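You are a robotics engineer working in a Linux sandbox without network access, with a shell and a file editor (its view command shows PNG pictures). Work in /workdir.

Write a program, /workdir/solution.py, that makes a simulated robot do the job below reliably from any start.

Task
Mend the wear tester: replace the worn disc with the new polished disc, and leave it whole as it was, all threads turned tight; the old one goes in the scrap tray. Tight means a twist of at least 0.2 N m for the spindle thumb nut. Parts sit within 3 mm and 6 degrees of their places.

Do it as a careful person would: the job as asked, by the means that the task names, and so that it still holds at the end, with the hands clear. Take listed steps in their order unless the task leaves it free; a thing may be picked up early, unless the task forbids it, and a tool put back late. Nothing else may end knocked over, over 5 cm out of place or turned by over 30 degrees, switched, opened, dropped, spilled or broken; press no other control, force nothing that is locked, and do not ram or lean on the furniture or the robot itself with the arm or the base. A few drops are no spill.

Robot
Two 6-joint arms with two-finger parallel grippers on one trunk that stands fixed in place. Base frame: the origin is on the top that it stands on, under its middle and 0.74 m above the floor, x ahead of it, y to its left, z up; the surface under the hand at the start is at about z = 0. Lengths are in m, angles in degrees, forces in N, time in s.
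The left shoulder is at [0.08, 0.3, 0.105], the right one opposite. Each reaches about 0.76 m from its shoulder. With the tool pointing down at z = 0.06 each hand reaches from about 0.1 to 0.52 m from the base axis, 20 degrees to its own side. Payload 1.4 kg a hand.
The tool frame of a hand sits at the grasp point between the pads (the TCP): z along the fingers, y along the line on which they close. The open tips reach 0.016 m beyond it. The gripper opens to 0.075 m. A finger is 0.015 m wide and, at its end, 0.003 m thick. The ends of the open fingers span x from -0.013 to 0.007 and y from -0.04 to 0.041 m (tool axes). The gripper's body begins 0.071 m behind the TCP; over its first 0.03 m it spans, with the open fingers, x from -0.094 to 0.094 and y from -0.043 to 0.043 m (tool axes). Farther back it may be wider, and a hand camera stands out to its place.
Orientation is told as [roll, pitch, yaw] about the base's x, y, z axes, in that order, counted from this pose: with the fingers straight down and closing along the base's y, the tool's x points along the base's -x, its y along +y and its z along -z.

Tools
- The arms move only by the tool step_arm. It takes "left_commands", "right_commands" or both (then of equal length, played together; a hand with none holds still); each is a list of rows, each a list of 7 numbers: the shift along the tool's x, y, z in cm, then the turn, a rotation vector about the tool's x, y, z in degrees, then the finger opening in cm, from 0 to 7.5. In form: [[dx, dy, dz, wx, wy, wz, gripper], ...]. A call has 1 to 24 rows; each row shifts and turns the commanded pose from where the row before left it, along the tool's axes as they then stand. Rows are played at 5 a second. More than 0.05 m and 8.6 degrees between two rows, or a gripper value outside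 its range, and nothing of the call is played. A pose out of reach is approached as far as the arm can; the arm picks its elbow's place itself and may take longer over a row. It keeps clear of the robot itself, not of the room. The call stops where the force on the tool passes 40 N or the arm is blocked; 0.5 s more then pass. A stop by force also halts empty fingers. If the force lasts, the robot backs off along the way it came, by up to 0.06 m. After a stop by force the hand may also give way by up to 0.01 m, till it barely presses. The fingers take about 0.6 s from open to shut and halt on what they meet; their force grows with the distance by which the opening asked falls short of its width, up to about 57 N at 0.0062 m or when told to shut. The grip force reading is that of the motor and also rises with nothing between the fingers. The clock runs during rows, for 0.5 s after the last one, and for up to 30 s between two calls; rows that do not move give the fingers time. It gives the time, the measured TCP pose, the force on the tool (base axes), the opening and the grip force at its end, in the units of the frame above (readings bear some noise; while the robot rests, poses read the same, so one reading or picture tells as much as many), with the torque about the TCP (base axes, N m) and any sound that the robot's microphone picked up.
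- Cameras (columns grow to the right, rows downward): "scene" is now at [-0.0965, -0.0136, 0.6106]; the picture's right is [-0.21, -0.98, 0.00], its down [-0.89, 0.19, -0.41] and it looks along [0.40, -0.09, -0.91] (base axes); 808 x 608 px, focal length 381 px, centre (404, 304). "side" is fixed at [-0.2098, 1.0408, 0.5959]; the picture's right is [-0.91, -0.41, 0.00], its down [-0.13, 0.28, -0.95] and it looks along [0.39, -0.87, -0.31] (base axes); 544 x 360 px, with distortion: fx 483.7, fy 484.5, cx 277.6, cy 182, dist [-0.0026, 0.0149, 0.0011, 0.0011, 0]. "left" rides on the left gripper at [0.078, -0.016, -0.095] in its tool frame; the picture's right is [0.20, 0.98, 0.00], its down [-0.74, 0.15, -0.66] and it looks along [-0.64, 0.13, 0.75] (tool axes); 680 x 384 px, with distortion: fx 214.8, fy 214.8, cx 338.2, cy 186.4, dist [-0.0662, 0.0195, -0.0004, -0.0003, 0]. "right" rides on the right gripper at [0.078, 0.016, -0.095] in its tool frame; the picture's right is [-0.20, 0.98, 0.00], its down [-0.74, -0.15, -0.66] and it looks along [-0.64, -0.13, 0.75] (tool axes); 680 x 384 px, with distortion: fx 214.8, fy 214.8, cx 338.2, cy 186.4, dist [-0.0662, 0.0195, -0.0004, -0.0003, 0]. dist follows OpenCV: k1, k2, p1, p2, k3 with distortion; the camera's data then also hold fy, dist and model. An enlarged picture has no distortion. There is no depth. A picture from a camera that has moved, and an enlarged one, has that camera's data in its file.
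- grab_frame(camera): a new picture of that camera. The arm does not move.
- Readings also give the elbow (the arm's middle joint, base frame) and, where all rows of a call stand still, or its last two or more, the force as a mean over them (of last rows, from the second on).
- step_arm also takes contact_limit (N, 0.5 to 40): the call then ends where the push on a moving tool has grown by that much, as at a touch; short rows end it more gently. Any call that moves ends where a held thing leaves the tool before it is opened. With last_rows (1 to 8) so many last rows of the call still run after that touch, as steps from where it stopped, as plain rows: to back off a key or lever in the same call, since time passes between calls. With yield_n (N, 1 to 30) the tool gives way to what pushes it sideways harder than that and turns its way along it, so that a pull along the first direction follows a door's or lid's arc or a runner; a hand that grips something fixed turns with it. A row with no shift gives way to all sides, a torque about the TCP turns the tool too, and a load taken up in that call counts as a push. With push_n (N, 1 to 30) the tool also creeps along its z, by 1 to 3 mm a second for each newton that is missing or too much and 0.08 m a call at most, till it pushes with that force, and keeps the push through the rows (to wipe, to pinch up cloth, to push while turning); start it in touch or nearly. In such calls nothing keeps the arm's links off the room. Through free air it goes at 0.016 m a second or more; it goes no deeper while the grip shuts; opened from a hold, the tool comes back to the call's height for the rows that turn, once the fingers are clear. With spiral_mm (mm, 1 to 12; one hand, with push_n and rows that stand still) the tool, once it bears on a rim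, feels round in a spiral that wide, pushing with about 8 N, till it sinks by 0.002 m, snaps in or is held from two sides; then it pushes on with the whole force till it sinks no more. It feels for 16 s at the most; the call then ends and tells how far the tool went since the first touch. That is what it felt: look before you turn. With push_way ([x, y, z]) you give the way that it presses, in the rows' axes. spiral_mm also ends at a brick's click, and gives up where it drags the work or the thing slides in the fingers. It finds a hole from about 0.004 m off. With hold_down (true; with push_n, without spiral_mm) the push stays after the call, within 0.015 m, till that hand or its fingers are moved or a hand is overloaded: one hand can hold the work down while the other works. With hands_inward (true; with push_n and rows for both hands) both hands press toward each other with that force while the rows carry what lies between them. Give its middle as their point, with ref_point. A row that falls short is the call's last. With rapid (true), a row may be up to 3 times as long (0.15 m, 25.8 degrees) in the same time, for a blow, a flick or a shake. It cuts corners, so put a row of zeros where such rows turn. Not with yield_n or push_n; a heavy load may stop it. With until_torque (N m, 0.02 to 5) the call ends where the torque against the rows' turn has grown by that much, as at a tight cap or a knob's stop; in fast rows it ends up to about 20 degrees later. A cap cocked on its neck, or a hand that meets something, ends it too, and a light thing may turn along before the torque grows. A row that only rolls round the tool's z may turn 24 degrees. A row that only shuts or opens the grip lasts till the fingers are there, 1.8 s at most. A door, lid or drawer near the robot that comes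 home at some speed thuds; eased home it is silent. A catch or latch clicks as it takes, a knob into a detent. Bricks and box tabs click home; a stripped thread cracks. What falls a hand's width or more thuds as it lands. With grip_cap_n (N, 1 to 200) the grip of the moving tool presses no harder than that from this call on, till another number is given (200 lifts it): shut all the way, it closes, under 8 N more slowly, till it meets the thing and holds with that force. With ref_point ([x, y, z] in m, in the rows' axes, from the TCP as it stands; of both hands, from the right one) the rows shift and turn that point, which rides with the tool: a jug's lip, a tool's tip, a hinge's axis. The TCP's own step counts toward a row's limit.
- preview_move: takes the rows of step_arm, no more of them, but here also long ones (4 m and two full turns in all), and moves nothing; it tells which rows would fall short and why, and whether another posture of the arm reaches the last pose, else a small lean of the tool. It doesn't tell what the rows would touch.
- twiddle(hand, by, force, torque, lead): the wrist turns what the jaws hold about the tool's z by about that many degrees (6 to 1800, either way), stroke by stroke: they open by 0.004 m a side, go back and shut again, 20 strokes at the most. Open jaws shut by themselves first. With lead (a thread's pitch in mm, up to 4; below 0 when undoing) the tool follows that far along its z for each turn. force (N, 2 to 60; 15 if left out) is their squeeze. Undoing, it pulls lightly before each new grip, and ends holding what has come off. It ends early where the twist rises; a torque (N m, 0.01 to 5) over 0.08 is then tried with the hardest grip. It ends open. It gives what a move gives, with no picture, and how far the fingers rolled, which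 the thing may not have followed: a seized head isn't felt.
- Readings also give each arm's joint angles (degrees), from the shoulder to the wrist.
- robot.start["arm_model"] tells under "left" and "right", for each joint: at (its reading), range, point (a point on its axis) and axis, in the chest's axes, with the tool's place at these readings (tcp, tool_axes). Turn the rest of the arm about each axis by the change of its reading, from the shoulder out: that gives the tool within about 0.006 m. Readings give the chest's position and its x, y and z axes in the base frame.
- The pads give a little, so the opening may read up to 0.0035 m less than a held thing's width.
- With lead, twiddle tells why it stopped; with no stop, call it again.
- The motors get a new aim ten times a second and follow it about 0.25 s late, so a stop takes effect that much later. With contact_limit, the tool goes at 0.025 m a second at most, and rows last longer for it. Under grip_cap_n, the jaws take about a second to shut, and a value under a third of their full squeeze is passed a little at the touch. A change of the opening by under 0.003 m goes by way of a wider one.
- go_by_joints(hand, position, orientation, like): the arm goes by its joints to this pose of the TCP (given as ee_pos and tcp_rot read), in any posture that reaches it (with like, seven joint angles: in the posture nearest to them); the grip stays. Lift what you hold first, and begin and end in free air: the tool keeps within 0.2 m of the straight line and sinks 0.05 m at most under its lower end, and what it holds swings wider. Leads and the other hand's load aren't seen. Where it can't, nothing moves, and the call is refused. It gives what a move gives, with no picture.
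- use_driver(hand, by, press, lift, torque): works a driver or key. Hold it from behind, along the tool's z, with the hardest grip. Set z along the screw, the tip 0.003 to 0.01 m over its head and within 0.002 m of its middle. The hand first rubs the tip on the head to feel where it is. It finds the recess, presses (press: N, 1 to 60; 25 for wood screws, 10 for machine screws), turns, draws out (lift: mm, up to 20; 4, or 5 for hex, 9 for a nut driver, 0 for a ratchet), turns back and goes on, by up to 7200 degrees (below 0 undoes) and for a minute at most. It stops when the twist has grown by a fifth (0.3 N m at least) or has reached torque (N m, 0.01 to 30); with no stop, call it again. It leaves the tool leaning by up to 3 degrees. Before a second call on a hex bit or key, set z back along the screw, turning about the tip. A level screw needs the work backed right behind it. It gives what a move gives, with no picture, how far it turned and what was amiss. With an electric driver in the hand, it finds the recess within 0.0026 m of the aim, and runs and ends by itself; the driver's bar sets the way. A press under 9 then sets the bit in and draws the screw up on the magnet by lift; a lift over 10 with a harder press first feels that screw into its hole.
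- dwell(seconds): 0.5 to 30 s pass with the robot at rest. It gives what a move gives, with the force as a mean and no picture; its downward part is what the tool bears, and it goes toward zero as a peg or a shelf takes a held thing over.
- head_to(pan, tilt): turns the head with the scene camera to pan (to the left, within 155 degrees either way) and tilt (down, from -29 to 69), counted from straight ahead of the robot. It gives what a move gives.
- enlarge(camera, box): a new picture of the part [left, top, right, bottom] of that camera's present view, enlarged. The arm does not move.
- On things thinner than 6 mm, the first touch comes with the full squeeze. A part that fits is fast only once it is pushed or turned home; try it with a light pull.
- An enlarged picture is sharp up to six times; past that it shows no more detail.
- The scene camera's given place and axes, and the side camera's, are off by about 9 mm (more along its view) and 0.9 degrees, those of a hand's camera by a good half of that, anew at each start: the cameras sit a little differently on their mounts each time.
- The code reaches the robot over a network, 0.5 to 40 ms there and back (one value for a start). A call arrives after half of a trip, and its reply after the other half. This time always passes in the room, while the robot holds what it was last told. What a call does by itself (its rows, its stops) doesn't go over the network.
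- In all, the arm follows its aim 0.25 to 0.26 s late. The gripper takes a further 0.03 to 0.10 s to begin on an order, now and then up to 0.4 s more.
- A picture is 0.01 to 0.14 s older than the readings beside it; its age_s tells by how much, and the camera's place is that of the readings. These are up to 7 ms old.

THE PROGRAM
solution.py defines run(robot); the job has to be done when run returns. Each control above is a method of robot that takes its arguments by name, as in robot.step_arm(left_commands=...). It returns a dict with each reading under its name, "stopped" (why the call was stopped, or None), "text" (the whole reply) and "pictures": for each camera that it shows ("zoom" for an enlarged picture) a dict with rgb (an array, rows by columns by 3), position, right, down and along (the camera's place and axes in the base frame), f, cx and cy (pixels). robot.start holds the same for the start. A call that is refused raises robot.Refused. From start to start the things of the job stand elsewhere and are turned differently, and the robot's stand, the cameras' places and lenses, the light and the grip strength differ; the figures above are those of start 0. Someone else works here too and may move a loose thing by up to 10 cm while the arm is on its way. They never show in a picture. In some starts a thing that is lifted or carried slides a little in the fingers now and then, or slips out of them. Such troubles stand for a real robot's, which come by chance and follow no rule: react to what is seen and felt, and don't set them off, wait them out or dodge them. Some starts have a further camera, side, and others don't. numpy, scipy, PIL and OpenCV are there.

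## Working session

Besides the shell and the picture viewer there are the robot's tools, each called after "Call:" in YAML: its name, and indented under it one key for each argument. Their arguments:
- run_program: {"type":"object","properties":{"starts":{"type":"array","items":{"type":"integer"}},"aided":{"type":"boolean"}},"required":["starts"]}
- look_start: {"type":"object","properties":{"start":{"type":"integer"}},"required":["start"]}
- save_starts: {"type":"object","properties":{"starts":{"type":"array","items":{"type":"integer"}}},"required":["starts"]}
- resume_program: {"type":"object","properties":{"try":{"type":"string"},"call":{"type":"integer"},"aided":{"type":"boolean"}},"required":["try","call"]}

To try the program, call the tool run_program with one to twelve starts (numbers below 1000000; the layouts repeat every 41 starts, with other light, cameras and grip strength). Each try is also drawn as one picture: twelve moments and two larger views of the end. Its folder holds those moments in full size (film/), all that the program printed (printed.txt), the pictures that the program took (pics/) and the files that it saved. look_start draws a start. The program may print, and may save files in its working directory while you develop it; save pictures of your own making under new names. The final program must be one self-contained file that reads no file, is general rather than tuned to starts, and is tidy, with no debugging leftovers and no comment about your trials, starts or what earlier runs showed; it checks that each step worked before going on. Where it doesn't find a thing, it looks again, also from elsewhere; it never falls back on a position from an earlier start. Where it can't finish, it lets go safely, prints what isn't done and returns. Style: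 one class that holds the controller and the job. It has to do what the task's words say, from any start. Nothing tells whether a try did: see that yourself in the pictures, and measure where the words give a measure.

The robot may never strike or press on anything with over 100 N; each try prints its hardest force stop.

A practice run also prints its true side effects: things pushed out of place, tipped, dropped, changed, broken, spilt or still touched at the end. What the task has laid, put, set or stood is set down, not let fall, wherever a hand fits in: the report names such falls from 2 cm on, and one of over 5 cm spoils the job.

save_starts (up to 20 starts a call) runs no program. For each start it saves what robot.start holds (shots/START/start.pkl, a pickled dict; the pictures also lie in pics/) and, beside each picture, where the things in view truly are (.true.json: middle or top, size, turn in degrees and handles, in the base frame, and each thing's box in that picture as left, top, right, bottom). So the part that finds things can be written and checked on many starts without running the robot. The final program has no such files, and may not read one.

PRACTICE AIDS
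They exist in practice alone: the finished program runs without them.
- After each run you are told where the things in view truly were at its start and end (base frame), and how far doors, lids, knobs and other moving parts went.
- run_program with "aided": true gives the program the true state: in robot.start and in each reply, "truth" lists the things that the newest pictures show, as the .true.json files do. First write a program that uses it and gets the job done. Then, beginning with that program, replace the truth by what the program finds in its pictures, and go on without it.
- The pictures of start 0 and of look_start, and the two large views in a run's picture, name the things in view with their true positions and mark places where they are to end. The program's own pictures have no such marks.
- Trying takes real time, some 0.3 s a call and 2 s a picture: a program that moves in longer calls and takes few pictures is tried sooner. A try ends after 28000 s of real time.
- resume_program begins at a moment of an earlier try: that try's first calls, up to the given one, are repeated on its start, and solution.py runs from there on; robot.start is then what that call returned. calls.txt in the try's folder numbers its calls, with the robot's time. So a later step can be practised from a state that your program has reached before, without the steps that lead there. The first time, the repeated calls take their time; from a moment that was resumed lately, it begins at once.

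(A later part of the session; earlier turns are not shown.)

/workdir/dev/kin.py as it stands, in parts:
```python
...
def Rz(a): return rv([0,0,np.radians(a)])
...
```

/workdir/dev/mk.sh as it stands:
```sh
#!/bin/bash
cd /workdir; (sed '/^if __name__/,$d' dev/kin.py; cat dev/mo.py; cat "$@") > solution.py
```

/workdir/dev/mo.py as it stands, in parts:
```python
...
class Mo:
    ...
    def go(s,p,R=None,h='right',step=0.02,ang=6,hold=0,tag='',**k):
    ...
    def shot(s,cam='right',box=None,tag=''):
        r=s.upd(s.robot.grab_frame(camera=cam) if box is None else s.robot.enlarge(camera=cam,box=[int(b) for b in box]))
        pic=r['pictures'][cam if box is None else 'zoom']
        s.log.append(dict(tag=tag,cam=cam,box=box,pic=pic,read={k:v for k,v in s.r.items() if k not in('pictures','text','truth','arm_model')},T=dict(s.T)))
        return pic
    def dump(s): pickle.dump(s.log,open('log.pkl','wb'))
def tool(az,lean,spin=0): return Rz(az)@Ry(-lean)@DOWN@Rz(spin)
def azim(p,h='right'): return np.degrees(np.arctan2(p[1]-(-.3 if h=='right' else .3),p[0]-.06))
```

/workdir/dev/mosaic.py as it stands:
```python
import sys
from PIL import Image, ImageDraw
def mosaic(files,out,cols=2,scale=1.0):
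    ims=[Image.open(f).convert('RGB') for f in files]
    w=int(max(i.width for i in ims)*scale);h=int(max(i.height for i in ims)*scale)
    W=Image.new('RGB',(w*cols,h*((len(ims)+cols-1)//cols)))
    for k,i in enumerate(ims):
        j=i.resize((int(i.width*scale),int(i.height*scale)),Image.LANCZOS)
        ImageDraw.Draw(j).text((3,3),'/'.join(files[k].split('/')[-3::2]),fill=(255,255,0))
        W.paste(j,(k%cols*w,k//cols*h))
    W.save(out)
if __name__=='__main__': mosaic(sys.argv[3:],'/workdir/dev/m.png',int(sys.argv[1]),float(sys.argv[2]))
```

View /workdir/dev/m.png

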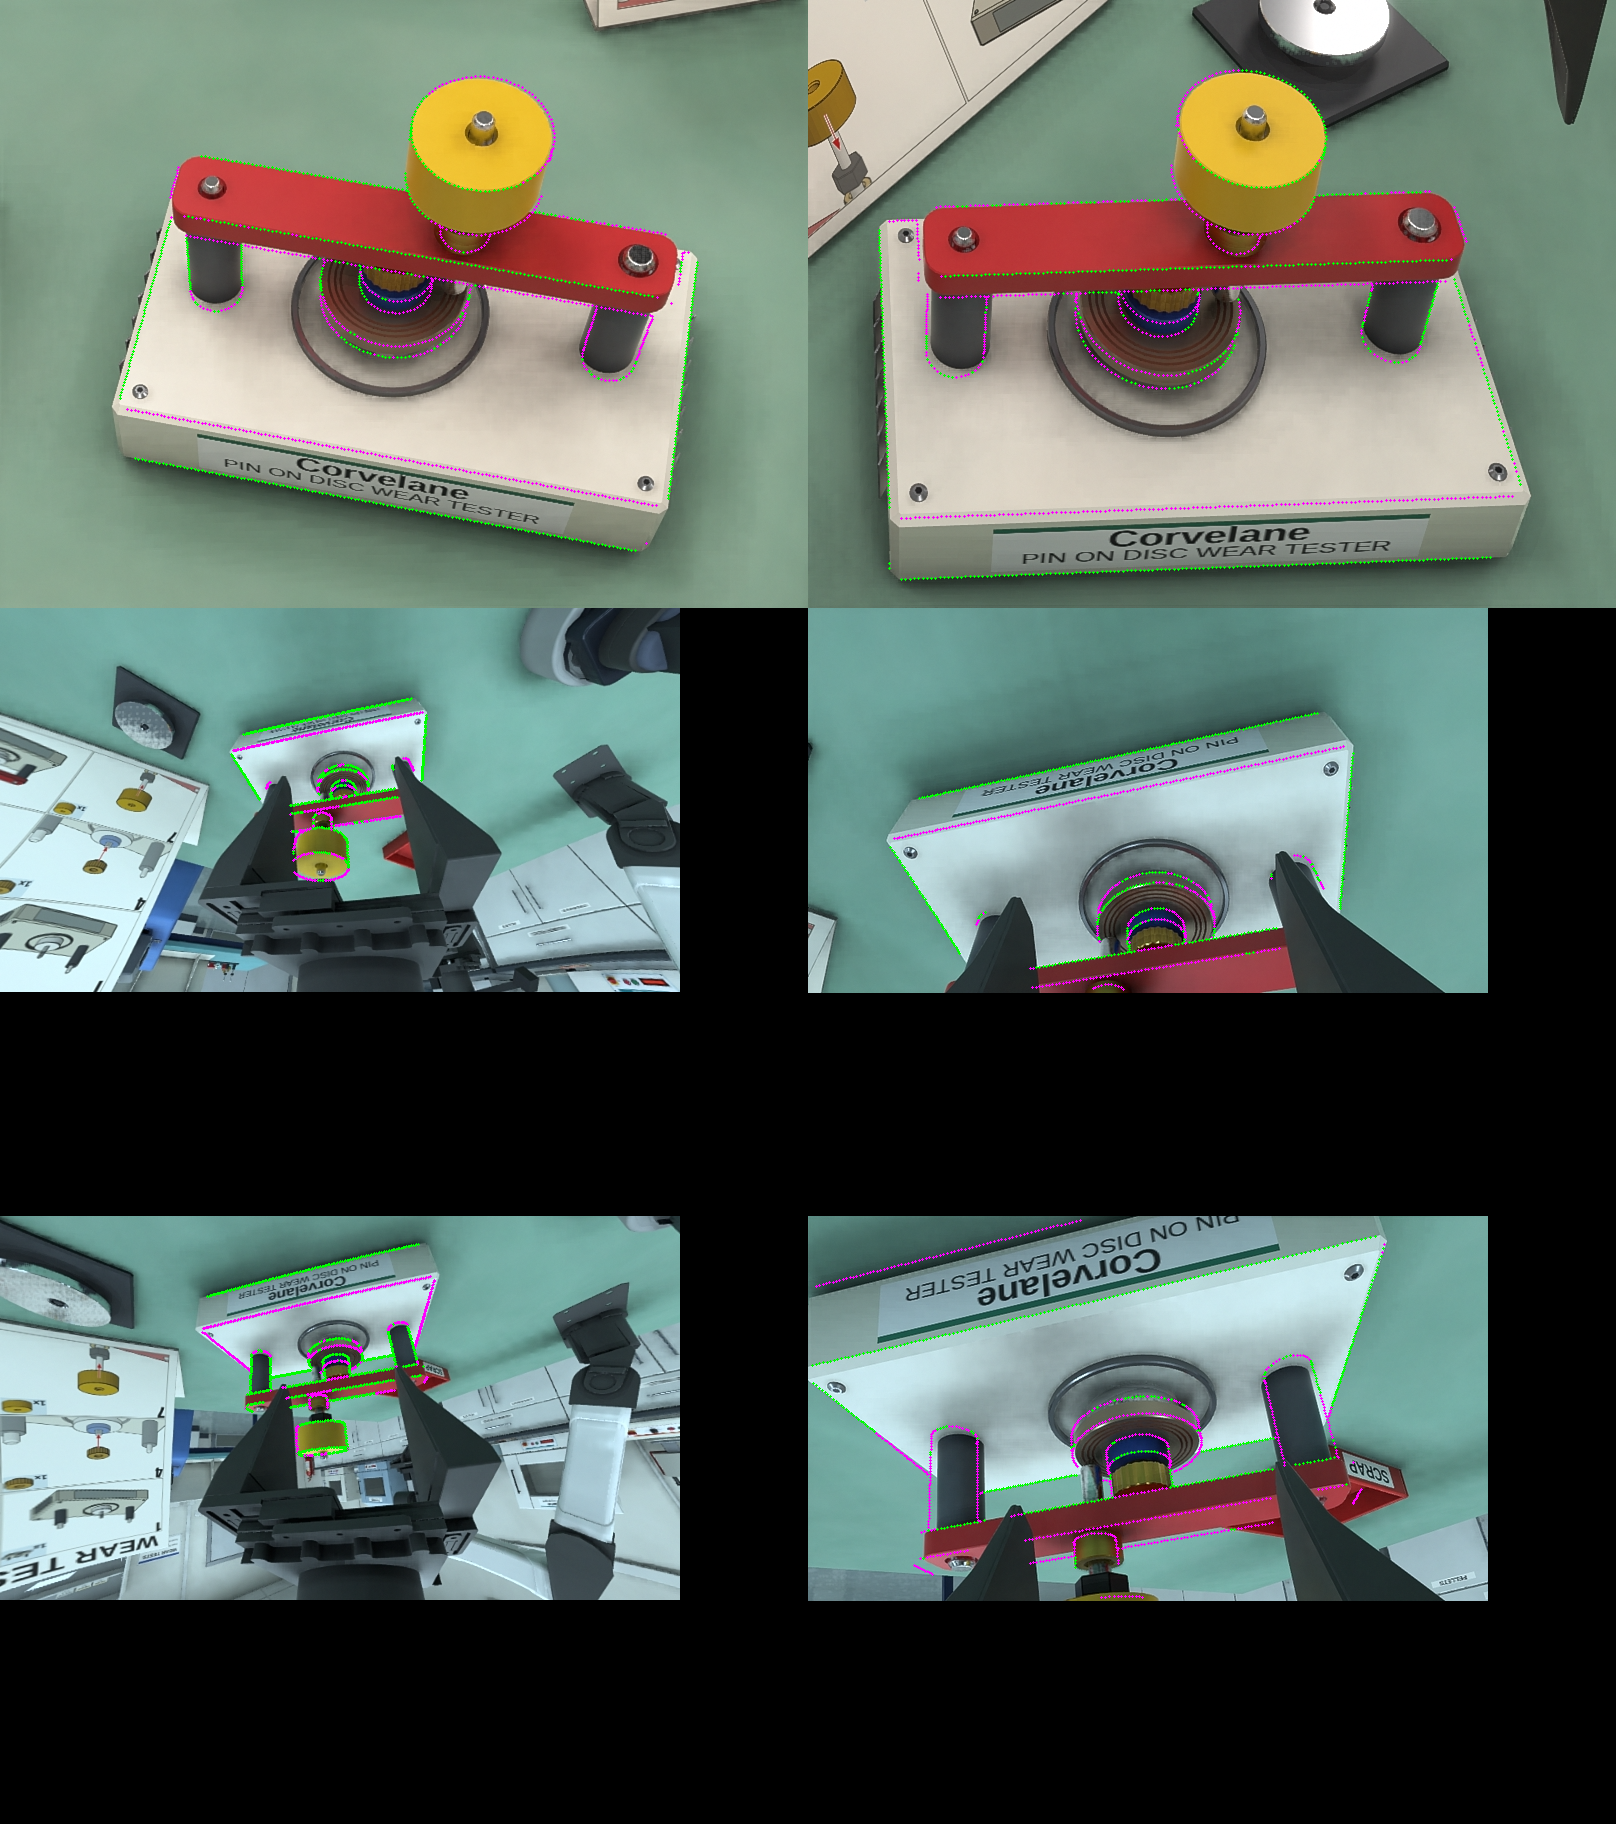

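```bash
cd /workdir; cat >> dev/mo.py <<'E'
def pbox(pic,P,w):
    d=np.array(P)-pic['position']; z=d@pic['along']; H,W=pic['rgb'].shape[:2]
    u=pic['cx']+pic['f']*(d@pic['right'])/z; v=pic['cy']+pic['f']*(d@pic['down'])/z
    h=w*H/W; u=np.clip(u,w/2,W-w/2); v=np.clip(v,h/2,H-h/2)
    return [u-w/2,v-h/2,u+w/2,v+h/2]
E
cat > dev/e3.py <<'E'
import io,contextlib
def run(robot):
  m=Mo(robot); sp=np.array(m.T['worn disc']['centre']); az=azim(sp)
  with contextlib.redirect_stdout(io.StringIO()):
    sc=m.shot('scene'); 
    for w in (140,): m.shot('scene',pbox(sc,sp+[0,0,.01],w),tag='tester')
    m.shot('scene',pbox(sc,m.T['scrap tray']['centre'],100),tag='tray')
    m.shot('scene',pbox(sc,m.T['disc stand']['centre'],90),tag='stand')
    m.go([0.3,-0.3,0.2],tool(0,20))
    for g in (7.5,3):
        m.grip['right']=g; m.go(m.cmd['right'][0],hold=3); m.shot(box=[190,130,520,317],tag='g')
    m.grip['right']=7.5
    for n in ('disc stand',):
        c=np.array(m.T[n]['centre']); a=azim(c); e=np.array([np.cos(np.radians(a)),np.sin(np.radians(a)),0])
        for back,z,lean in((.03,.12,0),(.02,.06,0),(.06,.05,20)):
            m.go(c*[1,1,0]-back*e+[0,0,z],tool(a,lean),hold=2); p=m.shot(tag='stand'); m.shot(box=pbox(p,c,200),tag='stand')
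        m.go(c*[1,1,0]-0.05*e+[0,0,.21],tool(a,20))
    e=np.array([np.cos(np.radians(az)),np.sin(np.radians(az)),0])
    for back,z,lean,spin in((.08,.23,20,0),(0,.22,20,0),(-.03,.21,15,0),(0,.22,20,50),(0,.22,20,-50),(0.12,.22,20,0),(.12,.15,0,0),(.09,.14,25,0),(.11,.14,0,40),(.11,.14,0,-40),(.12,.14,30,0),(.13,.08,25,0)):
        m.go(sp*[1,1,0]-back*e+[0,0,z],Rz(spin)@tool(az,lean),hold=2); p=m.shot(tag='tester'); m.shot(box=pbox(p,sp+[0,0,.02],330),tag='tester')
    m.shot(box=pbox(p,sp+[0,0,.05],170),tag='tester')
    m.go(sp*[1,1,0]-.12*e+[0,0,.23],tool(az,20))
    c=np.array(m.T['scrap tray']['centre']); a=azim(c); e=np.array([np.cos(np.radians(a)),np.sin(np.radians(a)),0])
    for back,z,lean in((.1,.22,25),(.04,.12,25)):
        m.go(c*[1,1,0]-back*e+[0,0,z],tool(a,lean),hold=2); p=m.shot(tag='tray'); m.shot(box=pbox(p,c,250),tag='tray')
  m.dump()
E
dev/mk.sh dev/e3.py
```

```text
(no output)
```

Call:
run_program:
  starts: [9,24,36]
  aided: true

```text
start 9: the program ran to its end; ended at 51 s after 63 calls; force stops 0; side effects: none; picture: runs/007_start9/film.png
truly, at the start (base frame, m): wear tester base middle [0.264, -0.103, 0.055], turned -43.0 degrees; polished disc middle [0.338, -0.317, 0.02], turned -95.0 degrees; clamp washer middle [0.26, -0.093, 0.07], turned -43.0 degrees; pin bridge middle [0.266, -0.098, 0.105], turned -43.0 degrees; wear pin middle [0.277, -0.109, 0.117], turned -43.0 degrees; pin weight middle [0.277, -0.109, 0.148], turned -43.0 degrees; spindle thumb nut middle [0.26, -0.093, 0.081], turned -43.0 degrees; worn disc middle [0.26, -0.093, 0.062], turned -43.0 degrees; scrap tray floor top [0.336, 0.168, 0.004], turned -88.0 degrees; disc stand middle [0.338, -0.317, 0.012], turned -95.0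 degrees; scrap tray middle [0.336, 0.168, 0.014], turned -88.0 degrees; leaflet middle [0.525, -0.438, 0.133], turned -85.0 degrees
truly, at the end (base frame, m): wear tester base middle [0.264, -0.103, 0.055], turned -43.0 degrees; polished disc middle [0.338, -0.317, 0.02], turned -95.0 degrees; clamp washer middle [0.26, -0.093, 0.07], turned -43.0 degrees; pin bridge middle [0.266, -0.098, 0.105], turned -43.0 degrees; wear pin middle [0.277, -0.109, 0.117], turned -43.0 degrees; pin weight middle [0.277, -0.109, 0.148], turned -43.0 degrees; spindle thumb nut middle [0.26, -0.093, 0.081], turned -43.0 degrees; worn disc middle [0.26, -0.093, 0.062], turned -43.0 degrees; scrap tray floor top [0.336, 0.168, 0.004], turned -88.0 degrees; scrap tray middle [0.336, 0.168, 0.014], turned -88.0 degrees

start 24: the program ran to its end; ended at 47 s after 63 calls; force stops 0; side effects: wear leaflet is still touched; picture: runs/007_start24/film.png
truly, at the start (base frame, m): wear tester base middle [0.28, -0.113, 0.055], turned -81.0 degrees; polished disc middle [0.261, -0.308, 0.02], turned -97.0 degrees; clamp washer middle [0.283, -0.102, 0.07], turned -81.0 degrees; pin bridge middle [0.285, -0.11, 0.105], turned -81.0 degrees; wear pin middle [0.287, -0.125, 0.117], turned -81.0 degrees; pin weight middle [0.287, -0.125, 0.148], turned -81.0 degrees; spindle thumb nut middle [0.283, -0.102, 0.081], turned -81.0 degrees; worn disc middle [0.283, -0.102, 0.062], turned -81.0 degrees; scrap tray floor top [0.334, 0.152, 0.004], turned -78.0 degrees; leaflet middle [0.515, -0.268, 0.133], turned -101.0 degrees; disc stand middle [0.261, -0.308, 0.012], turned -97.0 degrees; scrap tray middle [0.334, 0.152, 0.014], turned -78.0 degrees
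truly, at the end (base frame, m): wear tester base middle [0.28, -0.113, 0.055], turned -81.0 degrees; polished disc middle [0.261, -0.308, 0.02], turned -97.0 degrees; clamp washer middle [0.283, -0.102, 0.07], turned -81.0 degrees; pin bridge middle [0.285, -0.11, 0.105], turned -81.0 degrees; wear pin middle [0.287, -0.125, 0.117], turned -81.0 degrees; pin weight middle [0.287, -0.125, 0.148], turned -81.0 degrees; spindle thumb nut middle [0.283, -0.102, 0.081], turned -81.0 degrees; worn disc middle [0.283, -0.102, 0.062], turned -81.0 degrees; scrap tray floor top [0.334, 0.152, 0.004], turned -78.0 degrees; scrap tray middle [0.334, 0.152, 0.014], turned -78.0 degrees; leaflet middle [0.519, -0.268, 0.133], turned -102.0 degrees; disc stand middle [0.261, -0.308, 0.012], turned -97.0 degrees

start 36: the program ran to its end; ended at 51 s after 63 calls; force stops 0; side effects: none; picture: runs/007_start36/film.png
truly, at the start (base frame, m): wear tester base middle [0.266, -0.111, 0.055], turned -57.0 degrees; polished disc middle [0.29, -0.397, 0.02], turned -63.0 degrees; clamp washer middle [0.265, -0.1, 0.07], turned -57.0 degrees; pin bridge middle [0.269, -0.107, 0.105], turned -57.0 degrees; wear pin middle [0.277, -0.119, 0.117], turned -57.0 degrees; pin weight middle [0.277, -0.119, 0.148], turned -57.0 degrees; spindle thumb nut middle [0.265, -0.1, 0.081], turned -57.0 degrees; worn disc middle [0.265, -0.1, 0.062], turned -57.0 degrees; scrap tray floor top [0.327, 0.125, 0.004], turned -117.0 degrees; leaflet middle [0.522, -0.424, 0.133], turned -87.0 degrees; disc stand middle [0.29, -0.397, 0.012], turned -63.0 degrees; scrap tray middle [0.327, 0.125, 0.014], turned -117.0 degrees
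truly, at the end (base frame, m): wear tester base middle [0.266, -0.111, 0.055], turned -57.0 degrees; polished disc middle [0.29, -0.397, 0.02], turned -63.0 degrees; clamp washer middle [0.265, -0.1, 0.07], turned -57.0 degrees; pin bridge middle [0.269, -0.107, 0.105], turned -57.0 degrees; wear pin middle [0.277, -0.119, 0.117], turned -57.0 degrees; pin weight middle [0.277, -0.119, 0.148], turned -57.0 degrees; spindle thumb nut middle [0.265, -0.1, 0.081], turned -57.0 degrees; worn disc middle [0.265, -0.1, 0.062], turned -57.0 degrees; scrap tray floor top [0.327, 0.125, 0.004], turned -117.0 degrees; scrap tray middle [0.327, 0.125, 0.014], turned -117.0 degrees
```

```bash
cd /workdir; ls runs; d=$(ls -d runs/*start24 | tail -1); python3 dev/mosaic.py 3 0.9 $(ls $d/pics/*zoom.png | sed -n '2p;3p;7p;8p;11p;16p;20p;21p;23p')
```

```text
003_start0
004_start3
005_start9
006_start8
007_start24
007_start36
007_start9
```

View /workdir/dev/m.png

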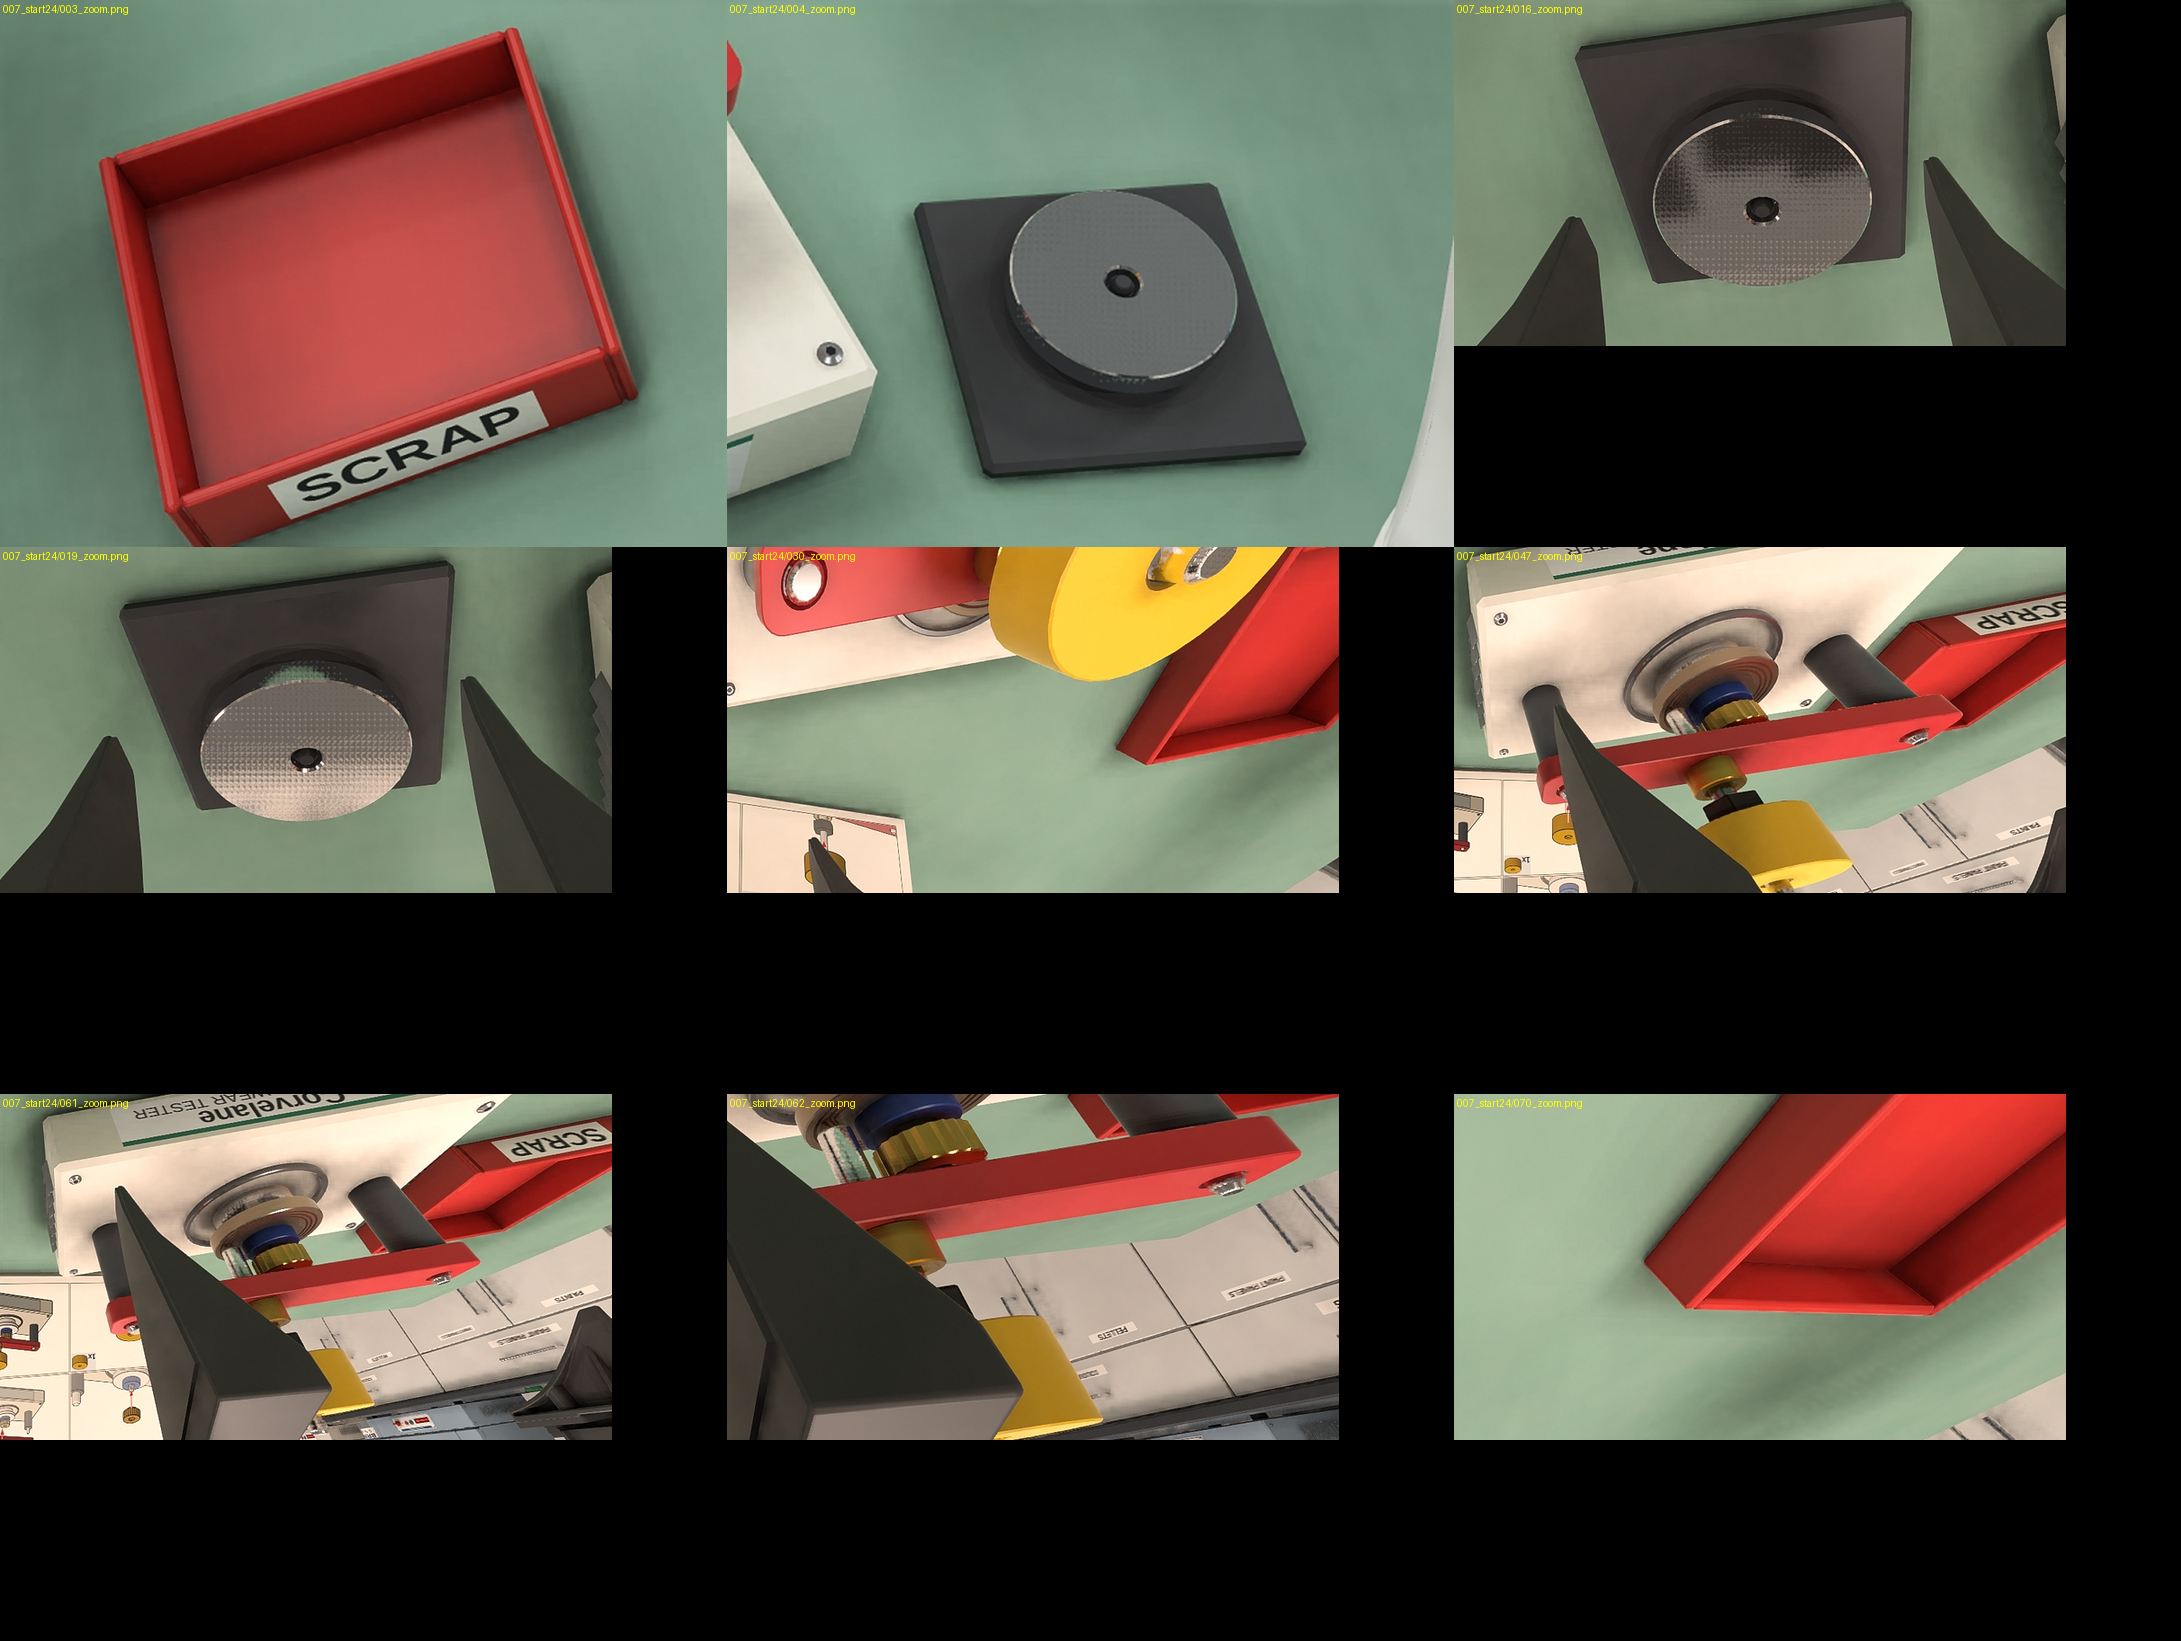

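```bash
cd /workdir; python3 -c "
import pickle,numpy as np
for l in pickle.load(open('runs/007_start24/log.pkl','rb')):
    if not l['box']: r=l['read']; print(l['tag'],r['time_s'],r['right_ee_pos'],r['right_tcp_rot'],r['right_force'],r['right_joint angles'],r['stopped'])
"; python3 dev/mosaic.py 3 0.8 $(ls runs/007_start24/film/* | sed -n '4,9p')
```

```text
 0.0 [0.3961, -0.2964, 0.1224] [0.3, 1.5, 0.1] [0.4, -1.0, -0.7] [0.4, 25.8, 0.0, 73.7, 82.1, 89.7, 0.4] None
stand 7.1 [0.2306, -0.3061, 0.122] [0.1, -0.1, -2.3] [1.7, 0.9, 1.7] [-2.1, -12.7, 0.0, 116.5, 76.1, 89.9, 0.2] None
stand 8.8 [0.2417, -0.3068, 0.0625] [0.1, -0.2, -2.4] [0.3, -0.1, 0.5] [-2.2, -8.6, 0.0, 126.8, 61.6, 89.9, 0.2] None
stand 9.8 [0.2271, -0.3063, 0.0572] [0.1, -7.3, -2.4] [2.3, 1.2, 1.3] [-2.2, -19.0, 0.0, 135.1, 56.7, 89.9, 0.2] None
tester 13.4 [0.2753, -0.2531, 0.2084] [3.4, -8.2, 12.8] [-2.0, -0.8, -1.7] [9.9, -6.0, 0.0, 90.2, 87.8, 86.2, -2.9] None
tester 15.3 [0.3468, -0.2329, 0.1821] [3.6, -7.9, 13.2] [-2.0, -1.1, -1.3] [11.3, 8.8, 0.0, 81.2, 82.2, 86.2, -1.9] None
tester 16.7 [0.3756, -0.2243, 0.1668] [3.5, -3.7, 13.3] [-2.7, -1.1, -0.5] [11.8, 19.2, 0.0, 72.0, 85.1, 86.4, -1.5] None
tester 19.4 [0.353, -0.2295, 0.177] [10.5, -13.5, 55.2] [-0.5, 0.5, 0.6] [10.1, 12.6, 0.0, 78.0, 87.5, 73.1, -46.1] None
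tester 23.3 [0.3512, -0.2305, 0.1776] [-6.3, -10.1, -33.8] [-0.2, -0.6, -0.5] [13.8, 11.9, 0.0, 78.4, 87.6, 101.7, 47.9] None
tester 26.1 [0.239, -0.2599, 0.2005] [3.2, -8.7, 13.5] [1.2, 0.4, 0.3] [10.0, -14.6, 0.0, 99.0, 87.2, 86.2, -3.4] None
tester 27.8 [0.2217, -0.2596, 0.1336] [3.5, 11.1, 14.5] [0.3, -1.3, 1.0] [11.8, -3.4, 0.0, 108.9, 85.7, 87.0, -2.7] None
tester 29.7 [0.25, -0.2515, 0.1165] [3.3, -13.5, 13.3] [1.4, -0.1, 1.4] [11.5, -19.7, 0.0, 122.0, 64.4, 86.2, -1.8] None
tester 32.2 [0.2302, -0.2569, 0.1199] [9.9, 6.1, 54.3] [-1.1, -1.2, -1.1] [18.3, -3.5, 0.0, 111.3, 83.0, 85.5, -35.8] None
tester 36.0 [0.2323, -0.2556, 0.1196] [-4.7, 10.9, -25.7] [2.1, 1.1, 1.1] [5.7, -2.0, 0.0, 110.9, 82.9, 88.4, 30.7] None
tester 38.7 [0.2215, -0.26, 0.1222] [3.4, -18.4, 12.3] [0.6, -0.3, 1.4] [10.4, -31.3, 0.0, 127.5, 65.6, 86.0, -1.8] None
tester 39.6 [0.2112, -0.2609, 0.0984] [3.4, -16.5, 12.9] [3.4, 1.7, 3.4] [10.8, -32.3, 0.0, 133.1, 62.8, 86.0, -2.0] None
tray 45.3 [0.4304, -0.082, 0.183] [5.5, -19.0, 28.9] [-4.2, -2.2, -3.1] [28.3, 31.9, 0.0, 49.8, 79.4, 84.3, -0.5] None
tray 47.4 [0.468, -0.0468, 0.0876] [5.5, -20.1, 29.3] [-1.0, -0.9, 2.1] [29.9, 39.3, 0.0, 60.3, 60.2, 84.7, 0.5] None
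```

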